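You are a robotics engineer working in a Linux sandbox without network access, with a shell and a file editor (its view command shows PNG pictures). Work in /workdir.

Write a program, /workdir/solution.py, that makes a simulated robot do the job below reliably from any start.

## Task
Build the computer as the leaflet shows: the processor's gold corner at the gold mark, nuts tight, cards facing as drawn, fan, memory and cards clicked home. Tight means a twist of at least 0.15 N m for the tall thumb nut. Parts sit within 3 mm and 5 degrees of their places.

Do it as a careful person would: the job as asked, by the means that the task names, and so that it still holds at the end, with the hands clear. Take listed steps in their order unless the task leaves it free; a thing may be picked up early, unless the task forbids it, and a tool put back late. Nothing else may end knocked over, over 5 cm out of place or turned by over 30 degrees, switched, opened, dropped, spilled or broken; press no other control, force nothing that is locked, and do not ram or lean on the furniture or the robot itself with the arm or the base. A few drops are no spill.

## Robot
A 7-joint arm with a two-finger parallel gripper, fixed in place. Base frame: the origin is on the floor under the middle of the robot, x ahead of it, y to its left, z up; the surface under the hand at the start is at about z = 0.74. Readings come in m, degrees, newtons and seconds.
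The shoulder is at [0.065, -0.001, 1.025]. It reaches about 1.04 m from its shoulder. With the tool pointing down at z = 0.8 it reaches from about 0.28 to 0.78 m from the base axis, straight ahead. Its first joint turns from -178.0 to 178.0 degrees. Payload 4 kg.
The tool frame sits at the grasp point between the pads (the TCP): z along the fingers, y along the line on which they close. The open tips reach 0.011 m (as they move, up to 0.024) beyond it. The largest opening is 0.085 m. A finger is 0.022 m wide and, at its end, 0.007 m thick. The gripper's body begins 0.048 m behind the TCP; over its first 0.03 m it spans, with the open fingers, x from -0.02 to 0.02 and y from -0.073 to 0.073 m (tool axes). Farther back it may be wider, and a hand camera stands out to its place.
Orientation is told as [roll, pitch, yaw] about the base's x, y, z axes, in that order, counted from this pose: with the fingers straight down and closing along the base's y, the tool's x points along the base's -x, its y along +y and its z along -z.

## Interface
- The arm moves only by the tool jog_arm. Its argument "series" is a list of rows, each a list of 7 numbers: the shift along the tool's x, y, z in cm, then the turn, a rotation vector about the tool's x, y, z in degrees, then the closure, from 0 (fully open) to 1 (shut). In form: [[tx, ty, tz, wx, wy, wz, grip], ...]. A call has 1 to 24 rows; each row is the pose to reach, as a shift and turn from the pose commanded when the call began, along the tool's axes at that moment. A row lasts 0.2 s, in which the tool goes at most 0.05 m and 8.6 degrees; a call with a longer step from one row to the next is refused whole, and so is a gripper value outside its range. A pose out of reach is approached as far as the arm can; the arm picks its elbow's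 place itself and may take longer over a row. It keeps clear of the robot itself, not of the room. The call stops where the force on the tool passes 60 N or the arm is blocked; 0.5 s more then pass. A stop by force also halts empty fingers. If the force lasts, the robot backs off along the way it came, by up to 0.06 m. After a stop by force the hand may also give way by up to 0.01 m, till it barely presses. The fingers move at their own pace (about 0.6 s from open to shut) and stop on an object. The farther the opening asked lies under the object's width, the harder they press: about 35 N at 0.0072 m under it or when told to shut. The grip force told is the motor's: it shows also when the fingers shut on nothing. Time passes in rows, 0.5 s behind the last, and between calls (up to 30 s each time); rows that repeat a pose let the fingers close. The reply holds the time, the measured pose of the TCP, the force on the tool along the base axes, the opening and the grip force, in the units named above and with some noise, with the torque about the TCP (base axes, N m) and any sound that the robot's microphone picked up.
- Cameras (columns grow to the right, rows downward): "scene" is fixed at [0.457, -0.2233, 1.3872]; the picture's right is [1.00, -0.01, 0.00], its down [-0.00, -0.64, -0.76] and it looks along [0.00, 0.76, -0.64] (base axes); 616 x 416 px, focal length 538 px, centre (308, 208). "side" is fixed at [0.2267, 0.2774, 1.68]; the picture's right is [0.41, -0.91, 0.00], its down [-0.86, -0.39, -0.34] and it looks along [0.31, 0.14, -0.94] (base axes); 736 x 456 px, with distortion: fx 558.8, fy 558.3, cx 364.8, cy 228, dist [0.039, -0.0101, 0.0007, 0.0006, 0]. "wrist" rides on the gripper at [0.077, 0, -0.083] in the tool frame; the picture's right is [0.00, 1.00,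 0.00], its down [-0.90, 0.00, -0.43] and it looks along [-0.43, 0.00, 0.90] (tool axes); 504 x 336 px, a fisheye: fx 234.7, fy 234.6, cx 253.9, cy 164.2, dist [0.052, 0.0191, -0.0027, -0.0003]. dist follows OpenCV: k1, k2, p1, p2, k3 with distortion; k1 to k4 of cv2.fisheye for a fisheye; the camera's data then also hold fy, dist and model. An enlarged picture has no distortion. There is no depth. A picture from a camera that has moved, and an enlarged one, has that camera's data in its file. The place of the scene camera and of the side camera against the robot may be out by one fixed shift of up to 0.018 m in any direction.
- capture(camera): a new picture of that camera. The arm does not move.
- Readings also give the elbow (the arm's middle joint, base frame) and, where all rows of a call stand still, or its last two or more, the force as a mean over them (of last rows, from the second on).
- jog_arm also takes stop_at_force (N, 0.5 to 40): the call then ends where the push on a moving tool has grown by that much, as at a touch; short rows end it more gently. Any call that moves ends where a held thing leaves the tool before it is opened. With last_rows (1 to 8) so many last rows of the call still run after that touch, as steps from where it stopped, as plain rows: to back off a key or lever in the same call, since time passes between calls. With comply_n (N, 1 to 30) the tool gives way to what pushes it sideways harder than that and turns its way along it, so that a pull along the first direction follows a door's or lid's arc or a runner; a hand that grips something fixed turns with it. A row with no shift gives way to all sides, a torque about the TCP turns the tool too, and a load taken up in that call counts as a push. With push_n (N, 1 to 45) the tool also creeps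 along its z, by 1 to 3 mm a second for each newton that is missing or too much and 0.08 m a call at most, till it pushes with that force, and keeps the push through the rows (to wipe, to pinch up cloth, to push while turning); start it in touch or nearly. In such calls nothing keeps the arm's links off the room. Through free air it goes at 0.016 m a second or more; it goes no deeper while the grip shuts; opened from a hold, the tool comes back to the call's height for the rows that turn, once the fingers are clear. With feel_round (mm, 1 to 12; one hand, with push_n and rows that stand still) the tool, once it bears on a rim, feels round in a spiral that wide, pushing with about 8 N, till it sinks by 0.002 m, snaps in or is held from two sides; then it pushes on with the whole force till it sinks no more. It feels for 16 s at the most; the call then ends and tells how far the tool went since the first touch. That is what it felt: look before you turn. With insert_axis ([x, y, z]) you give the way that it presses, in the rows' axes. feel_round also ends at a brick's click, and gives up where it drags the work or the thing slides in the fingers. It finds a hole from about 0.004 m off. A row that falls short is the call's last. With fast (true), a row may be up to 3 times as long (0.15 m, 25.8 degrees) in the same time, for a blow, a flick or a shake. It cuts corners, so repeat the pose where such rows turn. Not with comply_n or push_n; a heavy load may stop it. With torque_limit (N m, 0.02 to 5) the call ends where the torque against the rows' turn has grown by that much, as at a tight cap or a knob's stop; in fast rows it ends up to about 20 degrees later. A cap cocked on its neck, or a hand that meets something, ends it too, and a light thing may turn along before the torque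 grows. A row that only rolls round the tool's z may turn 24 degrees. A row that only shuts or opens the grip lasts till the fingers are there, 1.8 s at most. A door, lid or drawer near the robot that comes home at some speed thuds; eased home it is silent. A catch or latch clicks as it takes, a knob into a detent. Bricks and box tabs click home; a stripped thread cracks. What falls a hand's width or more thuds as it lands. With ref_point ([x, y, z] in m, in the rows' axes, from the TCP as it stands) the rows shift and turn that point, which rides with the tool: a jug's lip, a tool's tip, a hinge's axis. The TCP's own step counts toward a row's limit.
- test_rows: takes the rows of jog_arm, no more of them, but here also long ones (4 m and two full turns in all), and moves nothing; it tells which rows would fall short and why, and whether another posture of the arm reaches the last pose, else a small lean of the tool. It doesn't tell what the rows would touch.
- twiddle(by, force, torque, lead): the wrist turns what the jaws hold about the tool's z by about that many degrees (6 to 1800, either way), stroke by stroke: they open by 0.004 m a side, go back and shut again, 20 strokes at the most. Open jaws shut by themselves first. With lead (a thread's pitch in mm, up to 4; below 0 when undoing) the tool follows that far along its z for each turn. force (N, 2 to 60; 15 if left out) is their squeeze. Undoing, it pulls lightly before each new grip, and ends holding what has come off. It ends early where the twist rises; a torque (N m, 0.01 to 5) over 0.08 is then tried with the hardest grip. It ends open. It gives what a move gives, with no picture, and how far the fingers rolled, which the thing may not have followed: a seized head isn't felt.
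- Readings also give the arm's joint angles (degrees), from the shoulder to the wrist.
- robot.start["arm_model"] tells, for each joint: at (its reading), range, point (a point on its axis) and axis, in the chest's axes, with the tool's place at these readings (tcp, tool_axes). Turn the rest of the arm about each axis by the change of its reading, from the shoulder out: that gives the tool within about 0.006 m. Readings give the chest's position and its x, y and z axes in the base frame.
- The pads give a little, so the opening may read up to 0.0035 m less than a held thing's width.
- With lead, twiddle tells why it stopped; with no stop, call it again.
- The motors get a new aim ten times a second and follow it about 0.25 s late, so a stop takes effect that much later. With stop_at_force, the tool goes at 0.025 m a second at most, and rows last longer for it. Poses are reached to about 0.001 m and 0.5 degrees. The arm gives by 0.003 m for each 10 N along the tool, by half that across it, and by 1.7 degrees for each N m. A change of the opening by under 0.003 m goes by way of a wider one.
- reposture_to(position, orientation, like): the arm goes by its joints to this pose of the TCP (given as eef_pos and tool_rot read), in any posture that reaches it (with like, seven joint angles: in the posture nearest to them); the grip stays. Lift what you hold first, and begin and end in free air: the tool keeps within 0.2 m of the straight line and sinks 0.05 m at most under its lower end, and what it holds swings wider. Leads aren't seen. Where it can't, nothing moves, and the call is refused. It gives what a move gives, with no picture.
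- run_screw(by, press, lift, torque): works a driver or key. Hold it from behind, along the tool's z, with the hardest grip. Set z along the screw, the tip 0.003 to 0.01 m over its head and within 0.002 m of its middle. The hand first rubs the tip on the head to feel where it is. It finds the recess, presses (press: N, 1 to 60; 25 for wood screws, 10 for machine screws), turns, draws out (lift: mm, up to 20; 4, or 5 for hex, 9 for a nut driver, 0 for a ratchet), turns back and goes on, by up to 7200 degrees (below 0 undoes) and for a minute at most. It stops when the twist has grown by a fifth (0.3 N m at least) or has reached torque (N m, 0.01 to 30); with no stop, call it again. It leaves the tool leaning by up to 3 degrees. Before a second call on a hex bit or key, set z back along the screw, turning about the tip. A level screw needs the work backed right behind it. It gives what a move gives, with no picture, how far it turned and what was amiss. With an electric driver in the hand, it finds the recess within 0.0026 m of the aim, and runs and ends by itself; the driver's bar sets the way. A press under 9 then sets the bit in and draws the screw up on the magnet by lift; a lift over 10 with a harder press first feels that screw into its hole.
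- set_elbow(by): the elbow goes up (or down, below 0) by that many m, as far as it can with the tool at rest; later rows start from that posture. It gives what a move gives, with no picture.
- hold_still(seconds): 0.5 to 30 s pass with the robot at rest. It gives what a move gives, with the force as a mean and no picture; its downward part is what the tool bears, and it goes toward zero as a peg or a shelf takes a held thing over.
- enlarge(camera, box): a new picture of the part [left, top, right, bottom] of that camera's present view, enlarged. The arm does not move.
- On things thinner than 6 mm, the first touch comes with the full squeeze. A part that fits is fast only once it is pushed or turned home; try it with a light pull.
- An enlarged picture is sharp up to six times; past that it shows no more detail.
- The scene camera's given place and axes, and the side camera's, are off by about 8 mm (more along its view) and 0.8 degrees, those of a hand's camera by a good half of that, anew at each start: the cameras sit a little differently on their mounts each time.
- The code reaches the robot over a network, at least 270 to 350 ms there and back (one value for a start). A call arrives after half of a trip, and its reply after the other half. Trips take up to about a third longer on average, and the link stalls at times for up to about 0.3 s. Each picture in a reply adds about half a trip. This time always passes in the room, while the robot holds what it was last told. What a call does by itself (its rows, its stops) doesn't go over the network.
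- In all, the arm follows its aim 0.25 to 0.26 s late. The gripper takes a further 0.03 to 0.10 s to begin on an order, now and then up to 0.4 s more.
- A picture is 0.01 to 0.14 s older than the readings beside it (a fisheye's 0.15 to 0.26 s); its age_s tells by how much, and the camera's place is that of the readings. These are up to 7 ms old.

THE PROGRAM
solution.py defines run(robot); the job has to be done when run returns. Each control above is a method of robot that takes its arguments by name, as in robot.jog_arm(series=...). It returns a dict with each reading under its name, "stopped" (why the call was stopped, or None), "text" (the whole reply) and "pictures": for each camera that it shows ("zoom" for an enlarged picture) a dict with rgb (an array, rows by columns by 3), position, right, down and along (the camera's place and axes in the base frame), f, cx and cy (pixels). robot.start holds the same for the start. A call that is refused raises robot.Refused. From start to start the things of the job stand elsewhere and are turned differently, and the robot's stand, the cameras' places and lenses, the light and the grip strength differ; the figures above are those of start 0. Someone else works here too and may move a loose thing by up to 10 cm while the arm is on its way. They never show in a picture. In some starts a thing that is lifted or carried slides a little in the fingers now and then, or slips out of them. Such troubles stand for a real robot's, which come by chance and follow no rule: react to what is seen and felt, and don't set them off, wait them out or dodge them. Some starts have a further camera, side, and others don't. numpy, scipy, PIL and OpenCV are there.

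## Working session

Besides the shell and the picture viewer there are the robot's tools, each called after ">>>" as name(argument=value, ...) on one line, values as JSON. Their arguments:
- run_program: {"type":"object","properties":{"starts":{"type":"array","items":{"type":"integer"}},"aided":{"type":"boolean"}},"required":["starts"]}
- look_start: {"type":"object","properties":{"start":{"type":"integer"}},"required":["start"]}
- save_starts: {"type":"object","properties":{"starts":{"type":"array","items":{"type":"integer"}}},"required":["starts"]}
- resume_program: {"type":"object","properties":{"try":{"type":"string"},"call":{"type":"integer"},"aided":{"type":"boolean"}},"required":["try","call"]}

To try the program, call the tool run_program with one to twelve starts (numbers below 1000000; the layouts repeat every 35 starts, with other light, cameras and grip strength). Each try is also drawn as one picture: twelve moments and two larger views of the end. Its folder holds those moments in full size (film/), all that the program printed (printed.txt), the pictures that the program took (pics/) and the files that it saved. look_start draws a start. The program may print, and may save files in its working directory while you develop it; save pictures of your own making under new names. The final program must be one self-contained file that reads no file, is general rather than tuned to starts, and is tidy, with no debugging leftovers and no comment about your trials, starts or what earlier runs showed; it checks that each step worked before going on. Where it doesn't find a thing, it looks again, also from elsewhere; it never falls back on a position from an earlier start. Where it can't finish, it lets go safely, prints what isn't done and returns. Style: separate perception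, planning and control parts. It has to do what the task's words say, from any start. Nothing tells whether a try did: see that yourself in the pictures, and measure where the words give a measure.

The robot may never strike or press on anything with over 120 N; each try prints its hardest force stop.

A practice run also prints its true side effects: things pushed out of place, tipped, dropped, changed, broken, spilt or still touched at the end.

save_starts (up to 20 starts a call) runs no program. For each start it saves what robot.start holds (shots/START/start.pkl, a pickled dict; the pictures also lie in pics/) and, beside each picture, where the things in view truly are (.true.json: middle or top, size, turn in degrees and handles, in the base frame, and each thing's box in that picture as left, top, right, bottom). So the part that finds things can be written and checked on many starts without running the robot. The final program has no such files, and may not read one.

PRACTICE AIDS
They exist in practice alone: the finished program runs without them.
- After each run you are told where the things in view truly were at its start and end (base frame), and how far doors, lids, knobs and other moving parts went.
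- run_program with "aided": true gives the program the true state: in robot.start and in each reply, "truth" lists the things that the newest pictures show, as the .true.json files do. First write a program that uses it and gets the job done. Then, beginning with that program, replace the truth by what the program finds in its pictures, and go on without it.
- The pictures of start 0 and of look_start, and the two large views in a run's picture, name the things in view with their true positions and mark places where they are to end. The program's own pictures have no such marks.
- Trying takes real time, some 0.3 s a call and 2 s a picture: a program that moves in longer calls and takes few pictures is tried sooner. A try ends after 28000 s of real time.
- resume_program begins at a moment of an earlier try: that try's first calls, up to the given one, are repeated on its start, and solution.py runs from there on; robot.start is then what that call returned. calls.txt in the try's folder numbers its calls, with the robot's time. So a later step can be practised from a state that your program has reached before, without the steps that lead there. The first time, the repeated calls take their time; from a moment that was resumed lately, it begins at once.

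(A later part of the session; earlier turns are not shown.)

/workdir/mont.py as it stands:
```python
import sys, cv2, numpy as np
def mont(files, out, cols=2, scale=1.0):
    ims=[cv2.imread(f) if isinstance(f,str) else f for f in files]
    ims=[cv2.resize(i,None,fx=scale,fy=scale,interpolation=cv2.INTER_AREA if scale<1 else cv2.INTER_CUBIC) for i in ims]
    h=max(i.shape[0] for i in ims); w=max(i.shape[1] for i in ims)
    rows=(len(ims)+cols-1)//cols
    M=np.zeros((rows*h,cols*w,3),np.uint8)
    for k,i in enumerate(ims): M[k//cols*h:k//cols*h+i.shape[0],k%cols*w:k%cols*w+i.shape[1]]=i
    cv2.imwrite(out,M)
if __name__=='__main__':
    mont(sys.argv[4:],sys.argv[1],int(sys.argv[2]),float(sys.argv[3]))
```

View /workdir/v/a.png

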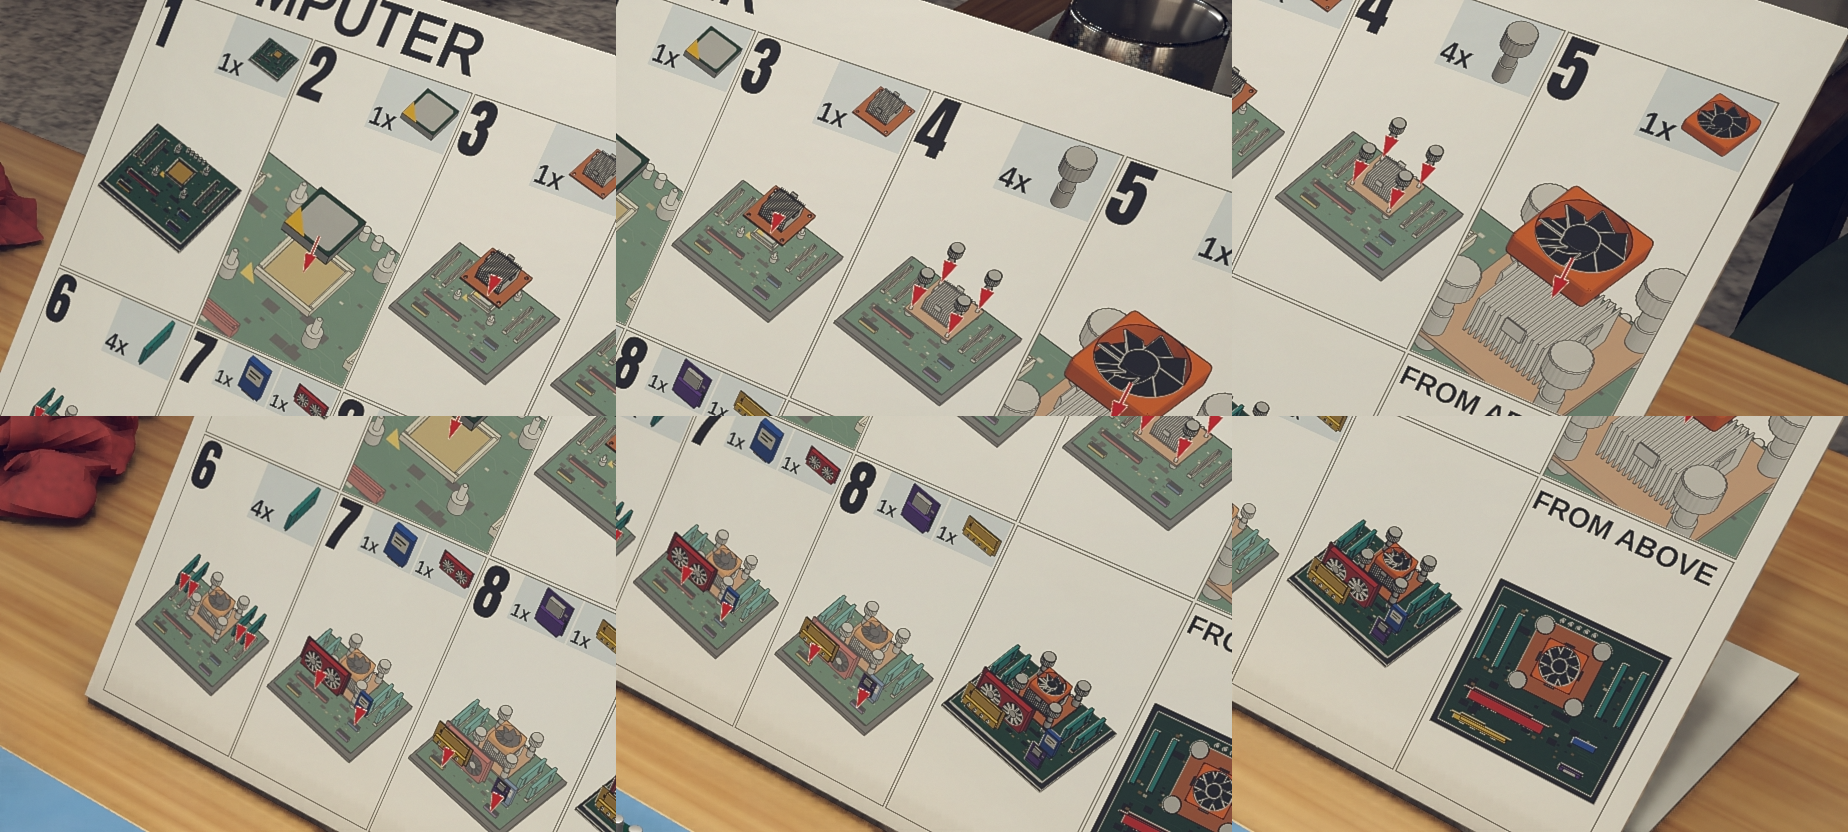

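View /workdir/v/b.png

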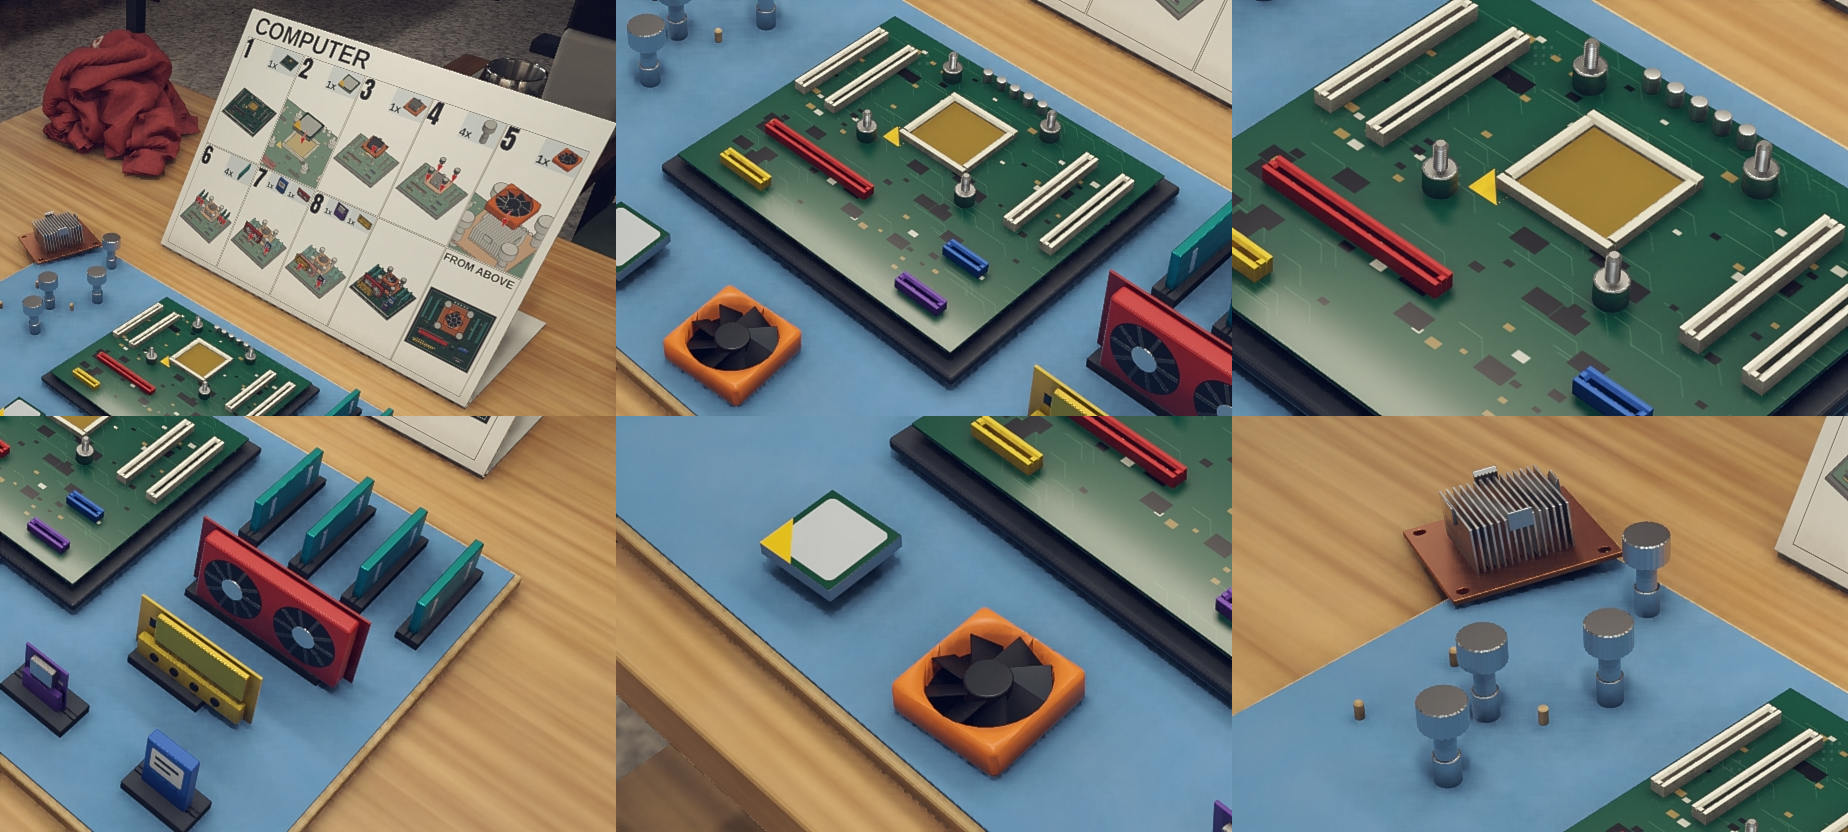

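View /workdir/v/c.png

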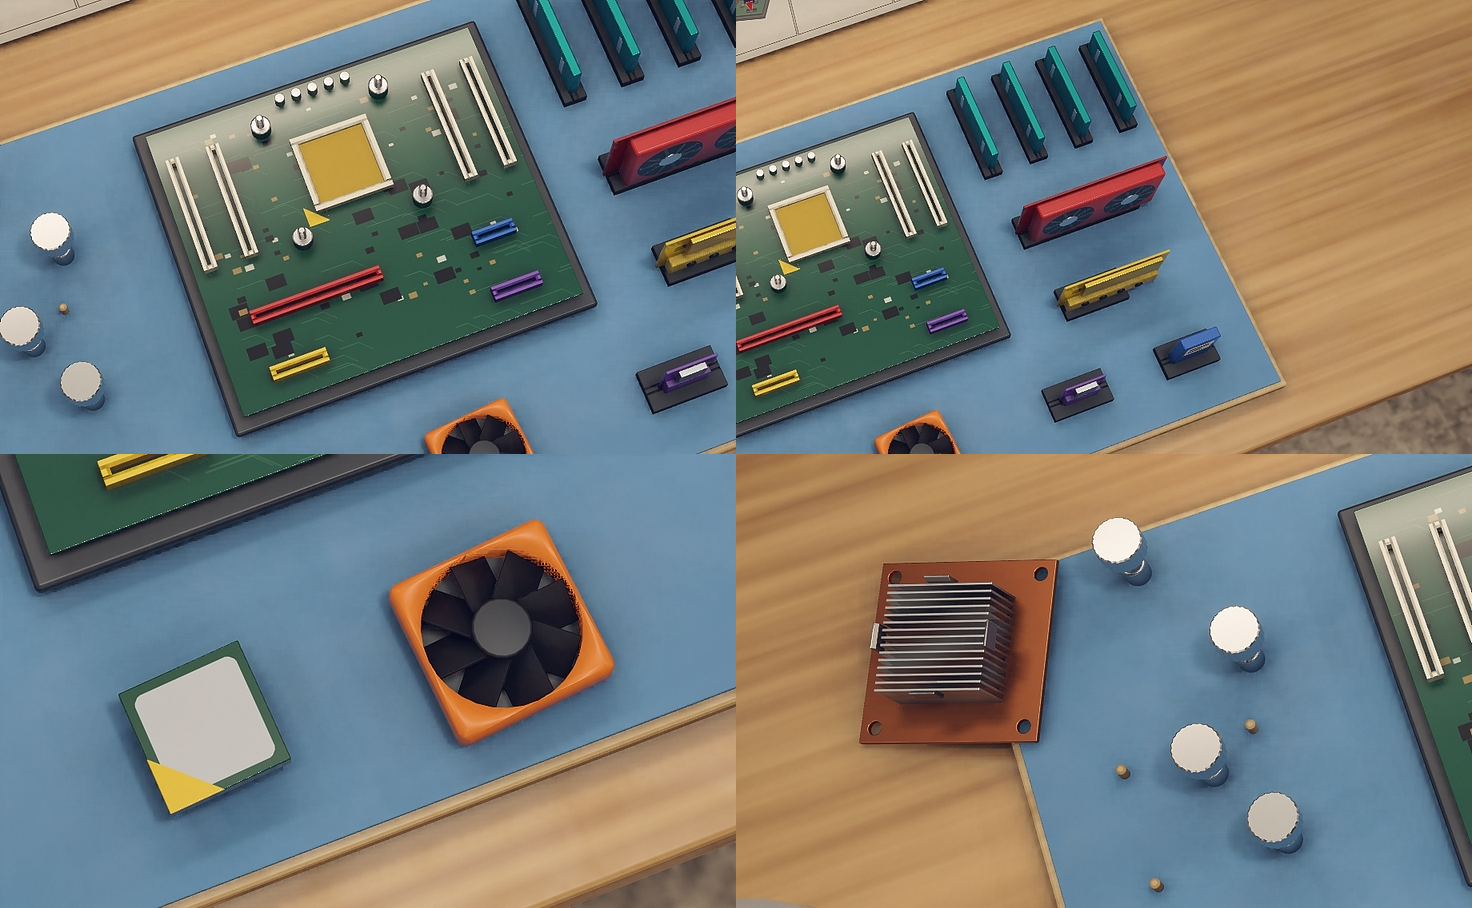

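```bash
cd /workdir; python3 mont.py v/a.png 4 0.75 $(for i in 1 2 3 4 5 6 7 8 9 10 11 12 13 14 15 16; do echo shots/$i/pics/000_scene.png; done);  python3 mont.py v/b.png 4 0.62 $(for i in 1 2 3 4 5 6 7 8 9 10 11 12 13 14 15 16; do echo shots/$i/pics/000_side.png; done)
python3 - <<'E'
import pickle, numpy as np
for i in range(0,35,2):
    s=pickle.load(open(f'/workdir/shots/{i}/start.pkl','rb'))
    p=s['pictures']
    print(i,s['eef_pos'],s['joint angles'],s['chest position'],p['scene']['position'],p['scene']['along'],p['scene']['f'],p['side']['position'],p['side']['f'],p['wrist']['f'],np.round(p['wrist']['position']-s['eef_pos'],4),p['wrist']['along'])
E
```

```text
0 [0.181, 0.4226, 1.0365] [74.0, 18.7, 0.2, 85.5, -0.1, 75.8, 106.3] [-0.0002, 0.0001, 1.0247] [ 0.457  -0.2233  1.3872] [ 0.0042  0.7646 -0.6445] 538.2 [0.2267 0.2774 1.68  ] 558.8 234.7 [-0.0774  0.0002  0.0837] [ 4.300e-01  7.000e-04 -9.028e-01]
2 [0.5432, -0.0287, 0.9978] [23.8, 29.9, 44.4, 83.0, -21.1, 75.5, -158.0] [-0.0, 0.0, 1.0248] [-0.0452  0.5886  1.612 ] [ 0.4802 -0.2347 -0.8452] 451.2 [0.3201 0.0905 1.7284] 601.2 234.7 [-0.0775 -0.0001  0.0834] [ 0.4325 -0.001  -0.9016]
4 [0.1632, 0.4297, 1.0136] [73.3, 20.0, -4.2, 88.0, 1.5, 72.0, 102.3] [-0.0001, 0.0001, 1.0246] [ 0.6296 -0.0227  1.5325] [-0.2836  0.5373 -0.7943] 470.5 [0.3083 0.1108 2.0143] 601.2 234.7 [-0.0766  0.0003  0.0836] [ 4.310e-01  9.000e-04 -9.024e-01]
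6 [0.321, 0.3051, 1.0422] [44.2, 13.8, -6.5, 91.5, 1.6, 74.8, 129.1] [-0.0001, -0.0001, 1.0246] [ 0.7246 -0.4218  1.7147] [-0.2224  0.6613 -0.7164] 571.5 [0.4257 0.157  1.6826] 503.1 234.7 [-0.0763  0.      0.0835] [ 4.289e-01  4.000e-04 -9.034e-01]
8 [0.1849, 0.4211, 1.0778] [74.4, 17.5, 1.7, 79.6, -0.5, 82.9, 107.2] [-0.0, 0.0, 1.0249] [ 0.6392 -0.2898  1.3449] [-0.2096  0.7746 -0.5968] 521.7 [0.2843 0.1233 1.6458] 546.7 234.7 [-0.0766  0.0001  0.0834] [ 4.305e-01  8.000e-04 -9.025e-01]
10 [0.4351, -0.0123, 1.0655] [120.7, -41.1, 78.1, 94.3, 40.2, 94.5, 137.4] [-0.0001, 0.0001, 1.0248] [-0.1693  0.3731  1.456 ] [ 0.678  -0.1242 -0.7245] 489.4 [0.2959 0.0877 1.6702] 601.2 234.7 [-0.0769 -0.0002  0.0832] [ 4.299e-01 -1.000e-04 -9.029e-01]
12 [0.4595, -0.0174, 1.0252] [125.7, -50.3, 77.4, 95.9, 49.1, 95.8, 131.6] [0.0, -0.0, 1.0248] [-0.045   0.434   1.5724] [ 0.5139 -0.1807 -0.8386] 483.6 [ 0.151  -0.0504  1.9775] 601.2 234.7 [-0.0767  0.0004  0.0834] [ 4.306e-01  4.000e-04 -9.025e-01]
14 [0.4772, 0.2597, 1.0775] [22.9, 25.9, -15.1, 68.1, 6.6, 86.8, 143.1] [-0.0001, 0.0001, 1.0246] [-0.2914  0.4891  1.3895] [ 0.7669 -0.1662 -0.6199] 504.8 [0.3346 0.542  1.7356] 492.5 234.7 [-0.0772 -0.0001  0.0836] [ 4.302e-01  5.000e-04 -9.027e-01]
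16 [0.2065, 0.4109, 1.0] [68.9, 19.8, -1.7, 90.9, 0.6, 69.3, 109.2] [-0.0, 0.0001, 1.0248] [ 0.6082 -0.7098  1.9708] [-0.168   0.6917 -0.7024] 571.5 [0.3354 0.096  1.6722] 501.1 234.7 [-0.0766  0.      0.0838] [ 4.307e-01  1.000e-04 -9.025e-01]
18 [0.1933, 0.4043, 1.0512] [71.2, 16.4, -0.5, 86.0, 0.1, 77.6, 108.3] [-0.0001, 0.0001, 1.0247] [-0.3589  0.4277  1.445 ] [ 0.7062 -0.1055 -0.7001] 459.4 [0.3178 0.4236 1.7382] 505.8 234.7 [-0.0766 -0.0002  0.0834] [ 0.4305 -0.001  -0.9025]
20 [0.4658, 0.2606, 1.0119] [20.7, 26.6, -18.7, 79.9, 8.5, 74.9, 140.2] [-0.0002, -0.0001, 1.0249] [-0.4909  0.523   1.5977] [ 0.7489 -0.1635 -0.6422] 571.5 [0.5105 0.5763 1.6473] 564.1 234.7 [-0.0769 -0.0003  0.0834] [ 0.4308  0.0013 -0.9024]
22 [0.2496, 0.4129, 1.024] [63.7, 21.2, -2.2, 84.3, 0.8, 74.5, 114.1] [-0.0, 0.0001, 1.0247] [ 0.5677 -0.2726  1.3075] [-0.2218  0.8043 -0.5513] 534.5 [0.3478 0.1646 1.6672] 462.8 234.7 [-0.0767  0.      0.0835] [ 4.293e-01  6.000e-04 -9.032e-01]
24 [0.1318, 0.4403, 1.0189] [78.5, 20.2, -2.9, 86.8, 1.2, 72.9, 98.4] [0.0, 0.0, 1.0248] [ 0.6419 -0.2205  1.4646] [-0.2313  0.6534 -0.7208] 484.6 [0.3702 0.0134 2.0302] 601.2 234.7 [-0.0767 -0.0005  0.0827] [ 0.4328  0.0024 -0.9015]
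26 [0.5267, -0.0753, 1.0471] [11.6, 24.4, 32.9, 78.3, -13.1, 81.1, -159.0] [0.0, 0.0001, 1.0247] [-0.1298  0.486   1.6003] [ 0.5526 -0.1869 -0.8122] 478.6 [0.4171 0.0163 1.7351] 601.2 234.7 [-0.0772  0.0003  0.0837] [ 4.319e-01 -3.000e-04 -9.019e-01]
28 [0.207, 0.4107, 1.047] [68.5, 18.0, -2.2, 84.7, 0.7, 77.4, 109.3] [0.0, 0.0, 1.0246] [ 0.527  -0.1102  1.5071] [-0.1871  0.6062 -0.773 ] 476.6 [0.5746 0.4771 1.6959] 568.2 234.7 [-0.0767 -0.0002  0.0835] [ 4.291e-01  5.000e-04 -9.033e-01]
30 [0.2032, 0.4153, 1.0394] [70.3, 18.6, -0.7, 85.2, 0.2, 76.3, 109.0] [0.0001, -0.0001, 1.0248] [ 0.6468 -0.1722  1.3746] [-0.3491  0.7088 -0.6129] 526.0 [0.5036 0.6946 2.0215] 601.2 234.7 [-0.0768 -0.0003  0.0837] [ 4.306e-01  3.000e-04 -9.026e-01]
32 [0.457, -0.0507, 1.0415] [120.8, -48.5, 77.4, 93.6, 47.5, 97.0, 138.1] [0.0001, -0.0, 1.0248] [-0.162   0.7401  1.3742] [ 0.6601 -0.4426 -0.6069] 491.3 [0.2063 0.1207 1.7064] 601.2 234.7 [-0.0769  0.0002  0.0836] [ 4.297e-01 -2.000e-04 -9.030e-01]
34 [0.4428, 0.3148, 1.0457] [36.5, 26.2, -4.5, 72.5, 2.0, 81.3, 139.1] [-0.0, 0.0001, 1.0247] [-0.4672  0.4625  1.53  ] [ 0.8097 -0.1123 -0.5761] 571.5 [0.6573 0.5709 1.6451] 529.9 234.7 [-0.0769 -0.0001  0.0833] [ 0.4301  0.0012 -0.9029]
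```

View /workdir/v/a.png

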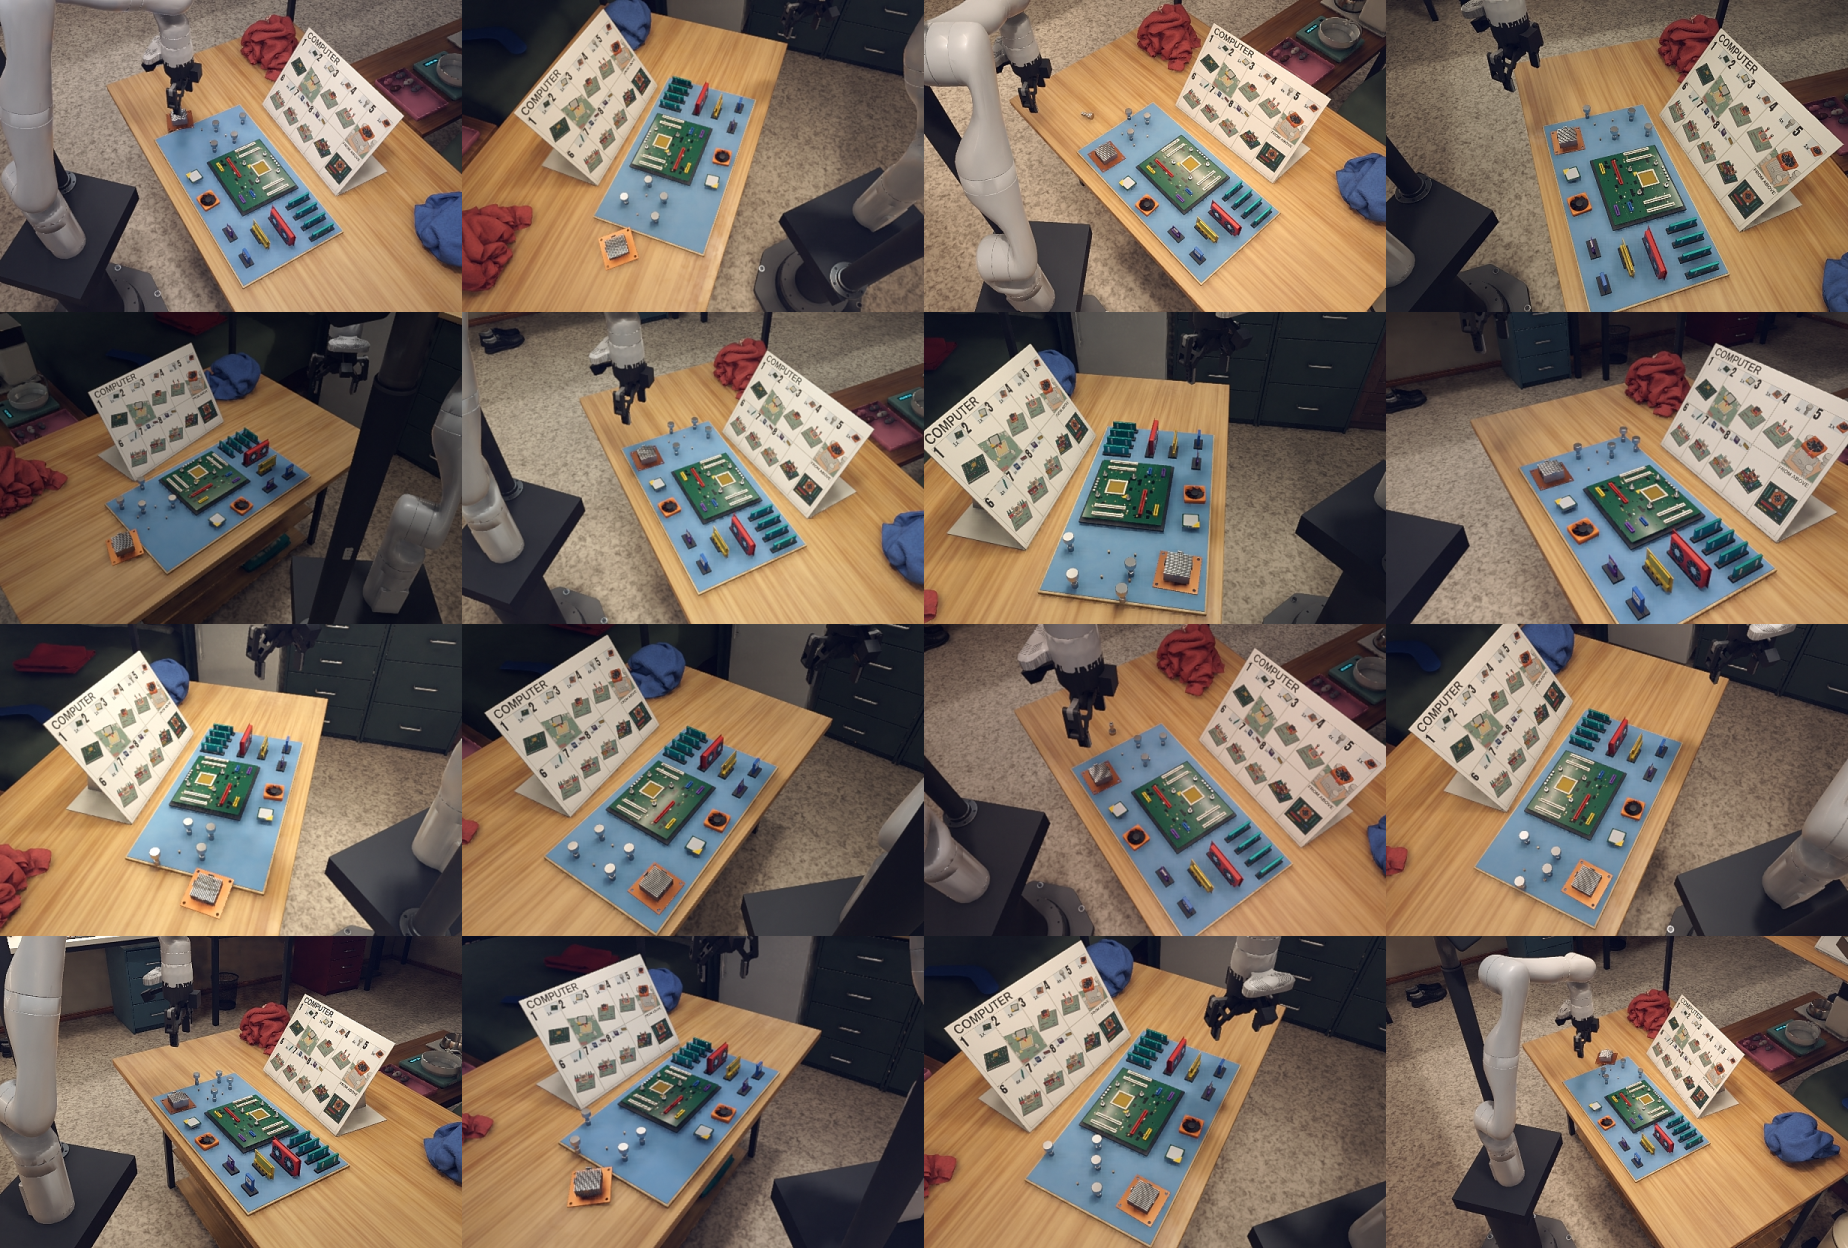

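View /workdir/v/b.png

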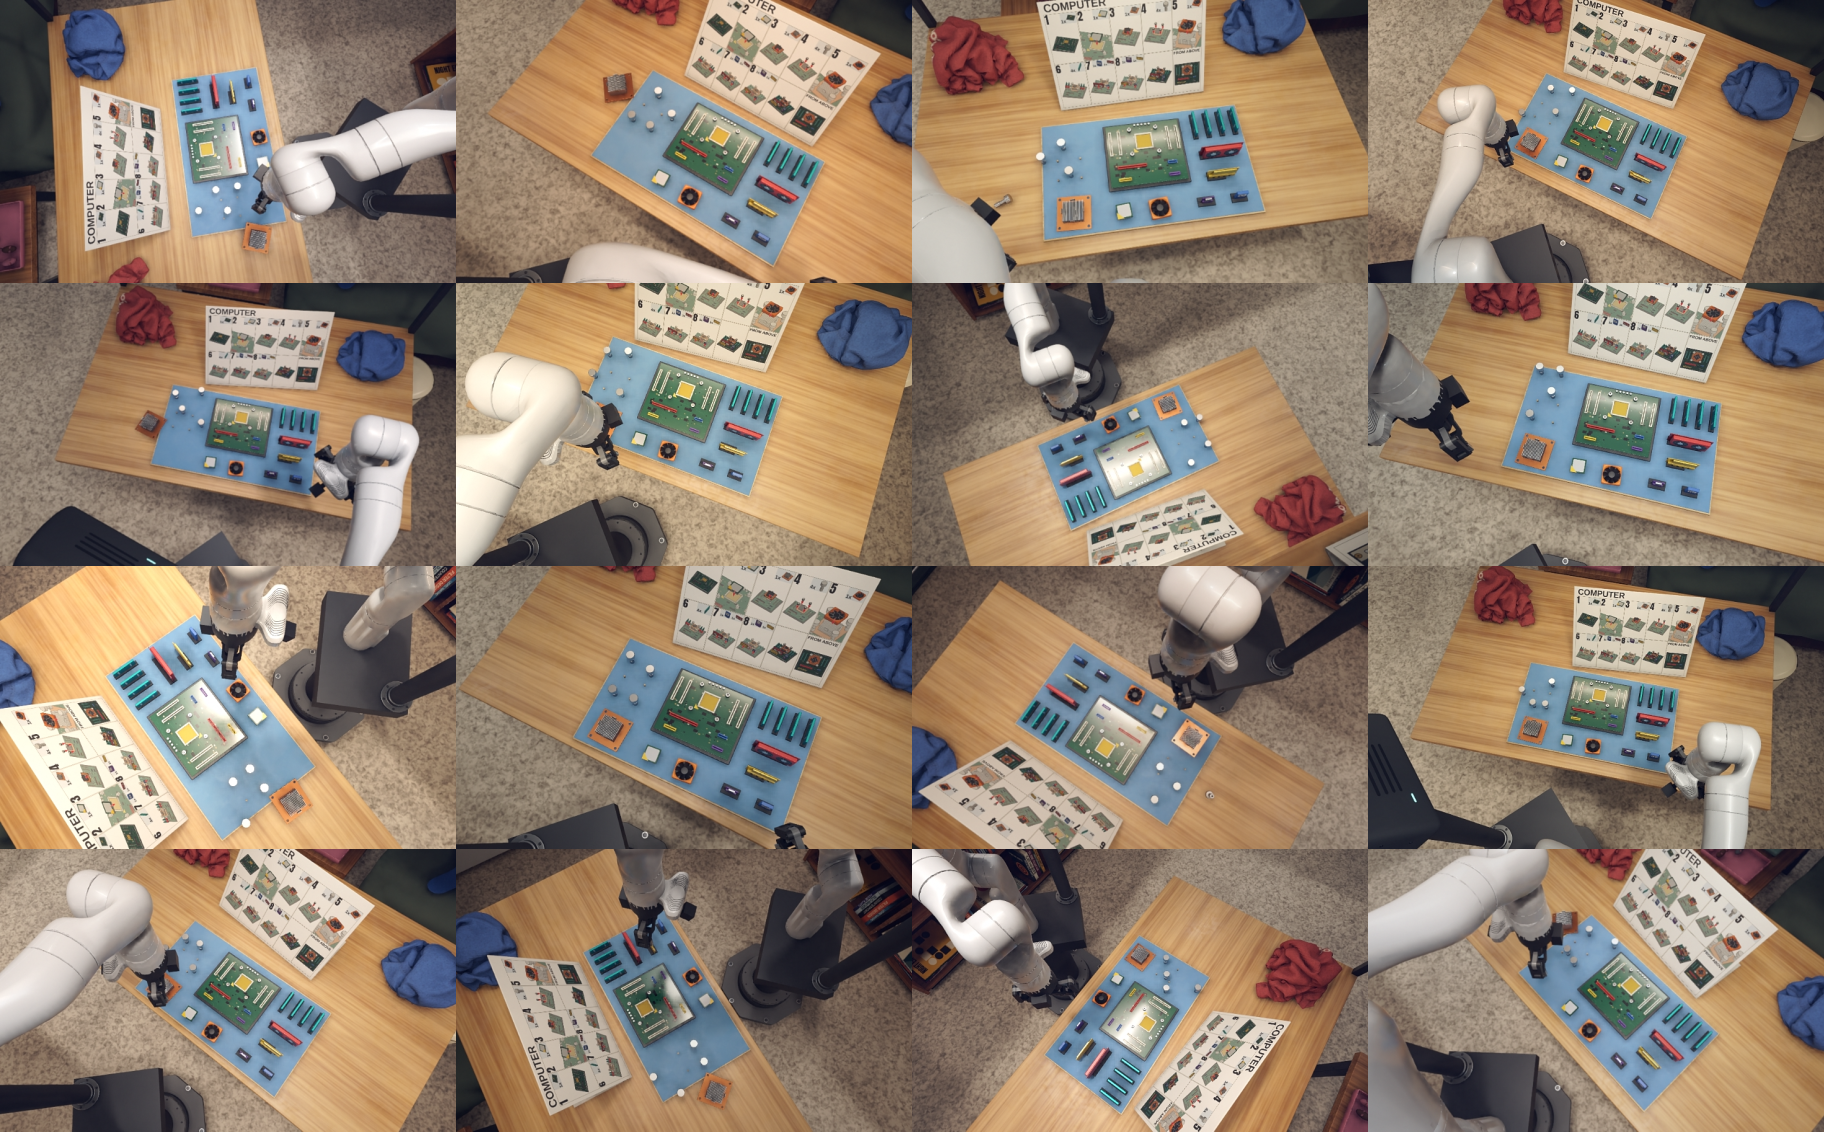

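```bash
cd /workdir; cat > solution.py <<'E'
import numpy as np, pickle, time, os, sys
from scipy.spatial.transform import Rotation as Rot
R0=np.diag([-1.,1,-1])
def pose(r): return np.array(r['eef_pos']), Rot.from_euler('xyz',r['tool_rot'],degrees=True).as_matrix()@R0
def down(yaw): return Rot.from_euler('z',yaw,degrees=True).as_matrix()@R0
class Arm:
    def __init__(s,robot):
        s.robot=robot; s.r=robot.start; s.p,s.R=pose(s.r); s.g=0
    def go(s,p,R,g=None,**kw):
        if g is not None: s.g=g
        d=s.R.T@(np.array(p)-s.p); w=Rot.from_matrix(s.R.T@R).as_rotvec(degrees=True)
        n=int(max(np.linalg.norm(d)/0.04,np.linalg.norm(w)/8,0))+1
        rows=[list(d*100*k/n)+list(w*k/n)+[s.g] for k in range(1,n+1)]
        rows=[[float(x) for x in r] for r in rows]
        t=time.time()
        s.r=s.robot.jog_arm(series=rows,**kw); s.p=np.array(p); s.R=R
        pm,Rm=pose(s.r)
        print('go',n,round(time.time()-t,2),list(s.r.get('pictures',{})),np.round((pm-p)*1000,1),np.round(Rot.from_matrix(R.T@Rm).as_rotvec(degrees=True),2),s.r['joint angles'])
        return s.r
def run(robot):
    print(os.getcwd(), os.path.exists('/workdir/mont.py'), sys.version)
    a=Arm(robot)
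    b=[t for t in robot.start['truth'] if t['name']=='main board'][0]
    c=np.array(b['centre']); yaw=b['yaw']
    Rb=Rot.from_euler('z',yaw,degrees=True).as_matrix()
    r=a.go(c+Rb@[0,-0.05,0.2],down(yaw+90))
    print(r['text'])
    t=time.time(); r=robot.capture(camera='wrist'); print(time.time()-t, r['text'], list(r))
    t=time.time(); r=robot.enlarge(camera='wrist',box=[170,110,338,222]); print(time.time()-t, r['text'], {k:v for k,v in r['pictures']['zoom'].items() if k!='rgb'})
    t=time.time(); r=robot.enlarge(camera='wrist',box=[0,0,504,336]); print(time.time()-t, r['text'], {k:v for k,v in r['pictures']['zoom'].items() if k!='rgb'})
    t=time.time(); r=robot.enlarge(camera='wrist',box=[170,200,338,312]); print(time.time()-t, r['text'], {k:v for k,v in r['pictures']['zoom'].items() if k!='rgb'})
    t=time.time(); r=robot.hold_still(seconds=0.5); print(time.time()-t, r['text'])
    r=a.go(c+Rb@[0,0,0.12],down(yaw+90),g=1)
    r=robot.enlarge(camera='wrist',box=[126,84,378,252])
    r=robot.enlarge(camera='wrist',box=[170,200,338,312])
    print(robot.test_rows(series=[[0,0,0,0,0,90,1],[0,0,0,0,0,180,1]]))
    print(robot.test_rows(series=[[0,0,0,0,0,-90,1],[0,0,0,0,0,-180,1]]))
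E
```

```text
(no output)
```

>>> run_program(starts=[0], aided=true)

```text
start 0: the program ran to its end; ended at 9 s after 11 calls; force stops 0; side effects: none; picture: runs/004_start0/film.png
truly, at the start (base frame, m): main board middle [0.517, 0.429, 0.769], turned -45.0 degrees; processor middle [0.358, 0.377, 0.764], turned -41.0 degrees; heat sink middle [0.378, 0.702, 0.765], turned -157.0 degrees; tall thumb nut middle [0.376, 0.566, 0.772], turned 18.0 degrees; tall thumb nut middle [0.362, 0.522, 0.772], turned -45.0 degrees; tall thumb nut middle [0.446, 0.644, 0.772], turned 76.0 degrees; tall thumb nut middle [0.43, 0.576, 0.772], turned 142.0 degrees; orange fan middle [0.419, 0.311, 0.758], turned -40.0 degrees; memory module middle [0.666, 0.371, 0.767], turned -45.0 degrees; memory module middle [0.692, 0.345, 0.767], turned -45.0 degrees; memory module middle [0.718, 0.319, 0.767], turned -45.0 degrees; memory module middle [0.744, 0.293, 0.767], turned -45.0 degrees; red graphics card middle [0.635, 0.269, 0.78], turned -45.0 degrees; blue flash drive middle [0.566, 0.167, 0.773], turned -45.0 degrees; yellow sound card middle [0.586, 0.234, 0.774], turned -45.0 degrees; purple radio card middle [0.504, 0.226, 0.77], turned -45.0 degrees
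truly, at the end (base frame, m): main board middle [0.517, 0.429, 0.769], turned -45.0 degrees; processor middle [0.358, 0.377, 0.764], turned -41.0 degrees; heat sink middle [0.378, 0.702, 0.765], turned -157.0 degrees; tall thumb nut middle [0.376, 0.566, 0.772], turned 18.0 degrees; tall thumb nut middle [0.362, 0.522, 0.772], turned -45.0 degrees; tall thumb nut middle [0.446, 0.644, 0.772], turned 76.0 degrees; tall thumb nut middle [0.43, 0.576, 0.772], turned 142.0 degrees; orange fan middle [0.419, 0.311, 0.758], turned -40.0 degrees; memory module middle [0.666, 0.371, 0.767], turned -45.0 degrees; memory module middle [0.692, 0.345, 0.767], turned -45.0 degrees; memory module middle [0.718, 0.319, 0.767], turned -45.0 degrees; memory module middle [0.744, 0.293, 0.767], turned -45.0 degrees; red graphics card middle [0.635, 0.269, 0.78], turned -45.0 degrees; blue flash drive middle [0.566, 0.167, 0.773], turned -45.0 degrees; yellow sound card middle [0.586, 0.234, 0.774], turned -45.0 degrees; purple radio card middle [0.504, 0.226, 0.77], turned -45.0 degrees
 1, 2 (row 1: joint 7 at its end (1 is at the shoulder); short by 0.0 m and 62.0 degrees; another posture of the arm reaches the last pose)', 'truth': [{'name': 'main board', 'centre': [0.517, 0.429, 0.769], 'size': [0.215, 0.19, 0.037], 'yaw': -45.0, 'tilt': 0, 'foot_top_z': [0.751, 0.788]}, {'name': 'processor', 'centre': [0.358, 0.377, 0.764], 'size': [0.038, 0.038, 0.006], 'yaw': -41.0, 'tilt': 0, 'foot_top_z': [0.761, 0.767]}, {'name': 'heat sink', 'centre': [0.378, 0.702, 0.765], 'size': [0.086, 0.086, 0.031], 'yaw': -157.0, 'tilt': 10, 'foot_top_z': [0.74, 0.789]}, {'name': 'tall thumb nut', 'centre': [0.376, 0.566, 0.772], 'size': [0.022, 0.022, 0.043], 'yaw': 18.0, 'tilt': 0, 'foot_top_z': [0.751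, 0.794]}, {'name': 'tall thumb nut', 'centre': [0.362, 0.522, 0.772], 'size': [0.022, 0.022, 0.043], 'yaw': -45.0, 'tilt': 0, 'foot_top_z': [0.751, 0.794]}, {'name': 'tall thumb nut', 'centre': [0.446, 0.644, 0.772], 'size': [0.022, 0.022, 0.043], 'yaw': 76.0, 'tilt': 0, 'foot_top_z': [0.751, 0.794]}, {'name': 'tall thumb nut', 'centre': [0.43, 0.576, 0.772], 'size': [0.022, 0.022, 0.043], 'yaw': 142.0, 'tilt': 0, 'foot_top_z': [0.751, 0.794]}, {'name': 'orange fan', 'centre': [0.419, 0.311, 0.758], 'size': [0.05, 0.05, 0.015], 'yaw': -40.0, 'tilt': 0, 'foot_top_z': [0.751, 0.766]}, {'name': 'memory module', 'centre': [0.666, 0.371, 0.767], 'size': [0.006, 0.068, 0.031], 'yaw': -45.0, 'tilt': 0, 'foot_top_z': [0.752, 0.783]}, {'name': 'memory module', 'centre': [0.692, 0.345, 0.767], 'size': [0.006, 0.068, 0.031], 'yaw': -45.0, 'tilt': 0, 'foot_top_z': [0.752, 0.783]}, {'name': 'memory module', 'centre': [0.718, 0.319, 0.767], 'size': [0.006, 0.068, 0.031], 'yaw': -45.0, 'tilt': 0, 'foot_top_z': [0.752, 0.783]}, {'name': 'memory module', 'centre': [0.744, 0.293, 0.767], 'size': [0.006, 0.068, 0.031], 'yaw': -45.0, 'tilt': 0, 'foot_top_z': [0.752, 0.783]}, {'name': 'red graphics card', 'centre': [0.635, 0.269, 0.78], 'size': [0.11, 0.013, 0.057], 'yaw': -45.0, 'tilt': 0, 'foot_top_z': [0.752, 0.809]}, {'name': 'blue flash drive', 'centre': [0.566, 0.167, 0.773], 'size': [0.028, 0.008, 0.043], 'yaw': -45.0, 'tilt': 0, 'foot_top_z': [0.752, 0.795]}, {'name': 'yellow sound card', 'centre': [0.586, 0.234, 0.774], 'size': [0.08, 0.008, 0.045], 'yaw': -45.0, 'tilt': 0, 'foot_top_z': [0.752, 0.797]}, {'name': 'purple radio card', 'centre': [0.504, 0.226, 0.77], 'size': [0.03, 0.006, 0.037], 'yaw': -45.0, 'tilt': 0, 'foot_top_z': [0.752, 0.789]}], 'pictures': {}}
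```

```bash
cd /workdir; d=$(ls -d runs/* | tail -1); cat $d/printed.txt; ls $d/pics; cat $d/calls.txt
```

```text
/workdir/runs/004_start0 True 3.13.15 (main, Aug  5 2026, 12:25:43) [GCC 15.3.0]
go 8 1.02 [] [-0.7 -2.6 -0.3] [-0.1  0.1  0. ] [35.1, 40.8, -16.0, 62.9, 10.6, 77.7, 175.4]
time_s: 2.4
eef_pos: [0.4809, 0.391, 0.9687]
tool_rot: [0.1, 0.1, 45.0]
force: [0.2, 0.7, 0.2]
ft_torque: [-0.01, 0.0, -0.02]
opening: 0.0853
gripper_force: 0.0
joint angles: [35.1, 40.8, -16.0, 62.9, 10.6, 77.7, 175.4]
elbow: [0.2871, 0.1541, 1.3455]
joints allow a turn about the tool's z of: [360.0, 0.0]
chest position: [-0.0002, 0.0001, 1.0247]
chest axes: [[1.0, -0.0001, 0.0], [0.0001, 1.0, 0.0], [0.0, 0.0, 1.0]]
1.1674904823303223 taken ['stopped', 'text', 'taken', 'truth', 'pictures']
0.8922915458679199 2.84 times; it has an f, cx and cy of its own {'position': array([0.4264, 0.3365, 1.0522]), 'right': array([-7.060e-01,  7.082e-01, -4.000e-04]), 'down': array([0.6389, 0.6371, 0.431 ]), 'along': array([ 0.3055,  0.304 , -0.9023]), 'f': 666.9, 'cx': 251.4, 'cy': 246.2, 'age_s': 0.19}
0.8625733852386475 0.50 times; it has an f, cx and cy of its own {'position': array([0.4263, 0.3365, 1.0522]), 'right': array([-7.059e-01,  7.083e-01, -4.000e-04]), 'down': array([0.639 , 0.6371, 0.4308]), 'along': array([ 0.3055,  0.3039, -0.9024]), 'f': 117.5, 'cx': 251.8, 'cy': 251.8, 'age_s': 0.202}
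0.753185510635376 2.56 times; it has an f, cx and cy of its own {'position': array([0.4263, 0.3365, 1.0521]), 'right': array([-7.059e-01,  7.083e-01, -4.000e-04]), 'down': array([0.6391, 0.6371, 0.4308]), 'along': array([ 0.3054,  0.3038, -0.9024]), 'f': 601.4, 'cx': 251.5, 'cy': -16.2, 'age_s': 0.194}
0.5786125659942627 time_s: 5.7
eef_pos: [0.481, 0.3908, 0.9688]
tool_rot: [0.0, 0.0, 44.9]
force: [0.0, 0.3, -0.1]
mean force: [-0.29, -0.04, 0.2]
ft_torque: [-0.02, 0.01, -0.01]
opening: 0.0853
gripper_force: 0.0
joint angles: [35.1, 40.7, -15.9, 63.1, 10.6, 77.5, 175.3]
elbow: [0.2846, 0.1555, 1.3448]
chest position: [-0.0002, 0.0001, 1.0247]
chest axes: [[1.0, 0.0, 0.0], [0.0, 1.0, 0.0], [0.0, 0.0, 1.0]]
go 3 0.82 [] [-0.4  1.3  0.7] [ 0.2 -0.1  0. ] [35.7, 52.4, -18.8, 55.5, 15.6, 74.2, 173.2]
{'stopped': None, 'text': 'every row is in reach', 'every row is in reach': '', 'truth': [{'name': 'main board', 'centre': [0.517, 0.429, 0.769], 'size': [0.215, 0.19, 0.037], 'yaw': -45.0, 'tilt': 0, 'foot_top_z': [0.751, 0.788]}, {'name': 'processor', 'centre': [0.358, 0.377, 0.764], 'size': [0.038, 0.038, 0.006], 'yaw': -41.0, 'tilt': 0, 'foot_top_z': [0.761, 0.767]}, {'name': 'heat sink', 'centre': [0.378, 0.702, 0.765], 'size': [0.086, 0.086, 0.031], 'yaw': -157.0, 'tilt': 10, 'foot_top_z': [0.74, 0.789]}, {'name': 'tall thumb nut', 'centre': [0.376, 0.566, 0.772], 'size': [0.022, 0.022, 0.043], 'yaw': 18.0, 'tilt': 0, 'foot_top_z': [0.751, 0.794]}, {'name': 'tall thumb nut', 'centre': [0.362, 0.522, 0.772], 'size': [0.022, 0.022, 0.043], 'yaw': -45.0, 'tilt': 0, 'foot_top_z': [0.751, 0.794]}, {'name': 'tall thumb nut', 'centre': [0.446, 0.644, 0.772], 'size': [0.022, 0.022, 0.043], 'yaw': 76.0, 'tilt': 0, 'foot_top_z': [0.751, 0.794]}, {'name': 'tall thumb nut', 'centre': [0.43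, 0.576, 0.772], 'size': [0.022, 0.022, 0.043], 'yaw': 142.0, 'tilt': 0, 'foot_top_z': [0.751, 0.794]}, {'name': 'orange fan', 'centre': [0.419, 0.311, 0.758], 'size': [0.05, 0.05, 0.015], 'yaw': -40.0, 'tilt': 0, 'foot_top_z': [0.751, 0.766]}, {'name': 'memory module', 'centre': [0.666, 0.371, 0.767], 'size': [0.006, 0.068, 0.031], 'yaw': -45.0, 'tilt': 0, 'foot_top_z': [0.752, 0.783]}, {'name': 'memory module', 'centre': [0.692, 0.345, 0.767], 'size': [0.006, 0.068, 0.031], 'yaw': -45.0, 'tilt': 0, 'foot_top_z': [0.752, 0.783]}, {'name': 'memory module', 'centre': [0.718, 0.319, 0.767], 'size': [0.006, 0.068, 0.031], 'yaw': -45.0, 'tilt': 0, 'foot_top_z': [0.752, 0.783]}, {'name': 'memory module', 'centre': [0.744, 0.293, 0.767], 'size': [0.006, 0.068, 0.031], 'yaw': -45.0, 'tilt': 0, 'foot_top_z': [0.752, 0.783]}, {'name': 'red graphics card', 'centre': [0.635, 0.269, 0.78], 'size': [0.11, 0.013, 0.057], 'yaw': -45.0, 'tilt': 0, 'foot_top_z': [0.752, 0.809]}, {'name': 'blue flash drive', 'centre': [0.566, 0.167, 0.773], 'size': [0.028, 0.008, 0.043], 'yaw': -45.0, 'tilt': 0, 'foot_top_z': [0.752, 0.795]}, {'name': 'yellow sound card', 'centre': [0.586, 0.234, 0.774], 'size': [0.08, 0.008, 0.045], 'yaw': -45.0, 'tilt': 0, 'foot_top_z': [0.752, 0.797]}, {'name': 'purple radio card', 'centre': [0.504, 0.226, 0.77], 'size': [0.03, 0.006, 0.037], 'yaw': -45.0, 'tilt': 0, 'foot_top_z': [0.752, 0.789]}], 'pictures': {}}
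{'stopped': None, 'text': 'would fall short: row 1, 2 (row 1: joint 7 at its end (1 is at the shoulder); short by 0.0 m and 62.0 degrees; another posture of the arm reaches the last pose)', 'would fall short': 'row 1, 2 (row 1: joint 7 at its end (1 is at the shoulder); short by 0.0 m and 62.0 degrees; another posture of the arm reaches the last pose)', 'truth': [{'name': 'main board', 'centre': [0.517, 0.429, 0.769], 'size': [0.215, 0.19, 0.037], 'yaw': -45.0, 'tilt': 0, 'foot_top_z': [0.751, 0.788]}, {'name': 'processor', 'centre': [0.358, 0.377, 0.764], 'size': [0.038, 0.038, 0.006], 'yaw': -41.0, 'tilt': 0, 'foot_top_z': [0.761, 0.767]}, {'name': 'heat sink', 'centre': [0.378, 0.702, 0.765], 'size': [0.086, 0.086, 0.031], 'yaw': -157.0, 'tilt': 10, 'foot_top_z': [0.74, 0.789]}, {'name': 'tall thumb nut', 'centre': [0.376, 0.566, 0.772], 'size': [0.022, 0.022, 0.043], 'yaw': 18.0, 'tilt': 0, 'foot_top_z': [0.751, 0.794]}, {'name': 'tall thumb nut', 'centre': [0.362, 0.522, 0.772], 'size': [0.022, 0.022, 0.043], 'yaw': -45.0, 'tilt': 0, 'foot_top_z': [0.751, 0.794]}, {'name': 'tall thumb nut', 'centre': [0.446, 0.644, 0.772], 'size': [0.022, 0.022, 0.043], 'yaw': 76.0, 'tilt': 0, 'foot_top_z': [0.751, 0.794]}, {'name': 'tall thumb nut', 'centre': [0.43, 0.576, 0.772], 'size': [0.022, 0.022, 0.043], 'yaw': 142.0, 'tilt': 0, 'foot_top_z': [0.751, 0.794]}, {'name': 'orange fan', 'centre': [0.419, 0.311, 0.758], 'size': [0.05, 0.05, 0.015], 'yaw': -40.0, 'tilt': 0, 'foot_top_z': [0.751, 0.766]}, {'name': 'memory module', 'centre': [0.666, 0.371, 0.767], 'size': [0.006, 0.068, 0.031], 'yaw': -45.0, 'tilt': 0, 'foot_top_z': [0.752, 0.783]}, {'name': 'memory module', 'centre': [0.692, 0.345, 0.767], 'size': [0.006, 0.068, 0.031], 'yaw': -45.0, 'tilt': 0, 'foot_top_z': [0.752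, 0.783]}, {'name': 'memory module', 'centre': [0.718, 0.319, 0.767], 'size': [0.006, 0.068, 0.031], 'yaw': -45.0, 'tilt': 0, 'foot_top_z': [0.752, 0.783]}, {'name': 'memory module', 'centre': [0.744, 0.293, 0.767], 'size': [0.006, 0.068, 0.031], 'yaw': -45.0, 'tilt': 0, 'foot_top_z': [0.752, 0.783]}, {'name': 'red graphics card', 'centre': [0.635, 0.269, 0.78], 'size': [0.11, 0.013, 0.057], 'yaw': -45.0, 'tilt': 0, 'foot_top_z': [0.752, 0.809]}, {'name': 'blue flash drive', 'centre': [0.566, 0.167, 0.773], 'size': [0.028, 0.008, 0.043], 'yaw': -45.0, 'tilt': 0, 'foot_top_z': [0.752, 0.795]}, {'name': 'yellow sound card', 'centre': [0.586, 0.234, 0.774], 'size': [0.08, 0.008, 0.045], 'yaw': -45.0, 'tilt': 0, 'foot_top_z': [0.752, 0.797]}, {'name': 'purple radio card', 'centre': [0.504, 0.226, 0.77], 'size': [0.03, 0.006, 0.037], 'yaw': -45.0, 'tilt': 0, 'foot_top_z': [0.752, 0.789]}], 'pictures': {}}
000_scene.json
000_scene.png
000_side.json
000_side.png
000_wrist.json
000_wrist.png
002_wrist.json
002_wrist.png
003_zoom.json
003_zoom.png
004_zoom.json
004_zoom.png
005_zoom.json
005_zoom.png
009_zoom.json
009_zoom.png
010_zoom.json
010_zoom.png
1 2.4 s jog_arm
2 2.8 s capture
3 3.2 s enlarge
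4 3.7 s enlarge
5 4.2 s enlarge
6 5.7 s hold_still
7 7.1 s jog_arm
8 7.4 s enlarge
9 7.9 s enlarge
10 8.3 s test_rows
11 8.7 s test_rows
```

```bash
cd /workdir; d=runs/004_start0; python3 mont.py v/a.png 3 1.2 $d/pics/002_wrist.png $d/pics/*zoom.png
```

```text
(no output)
```

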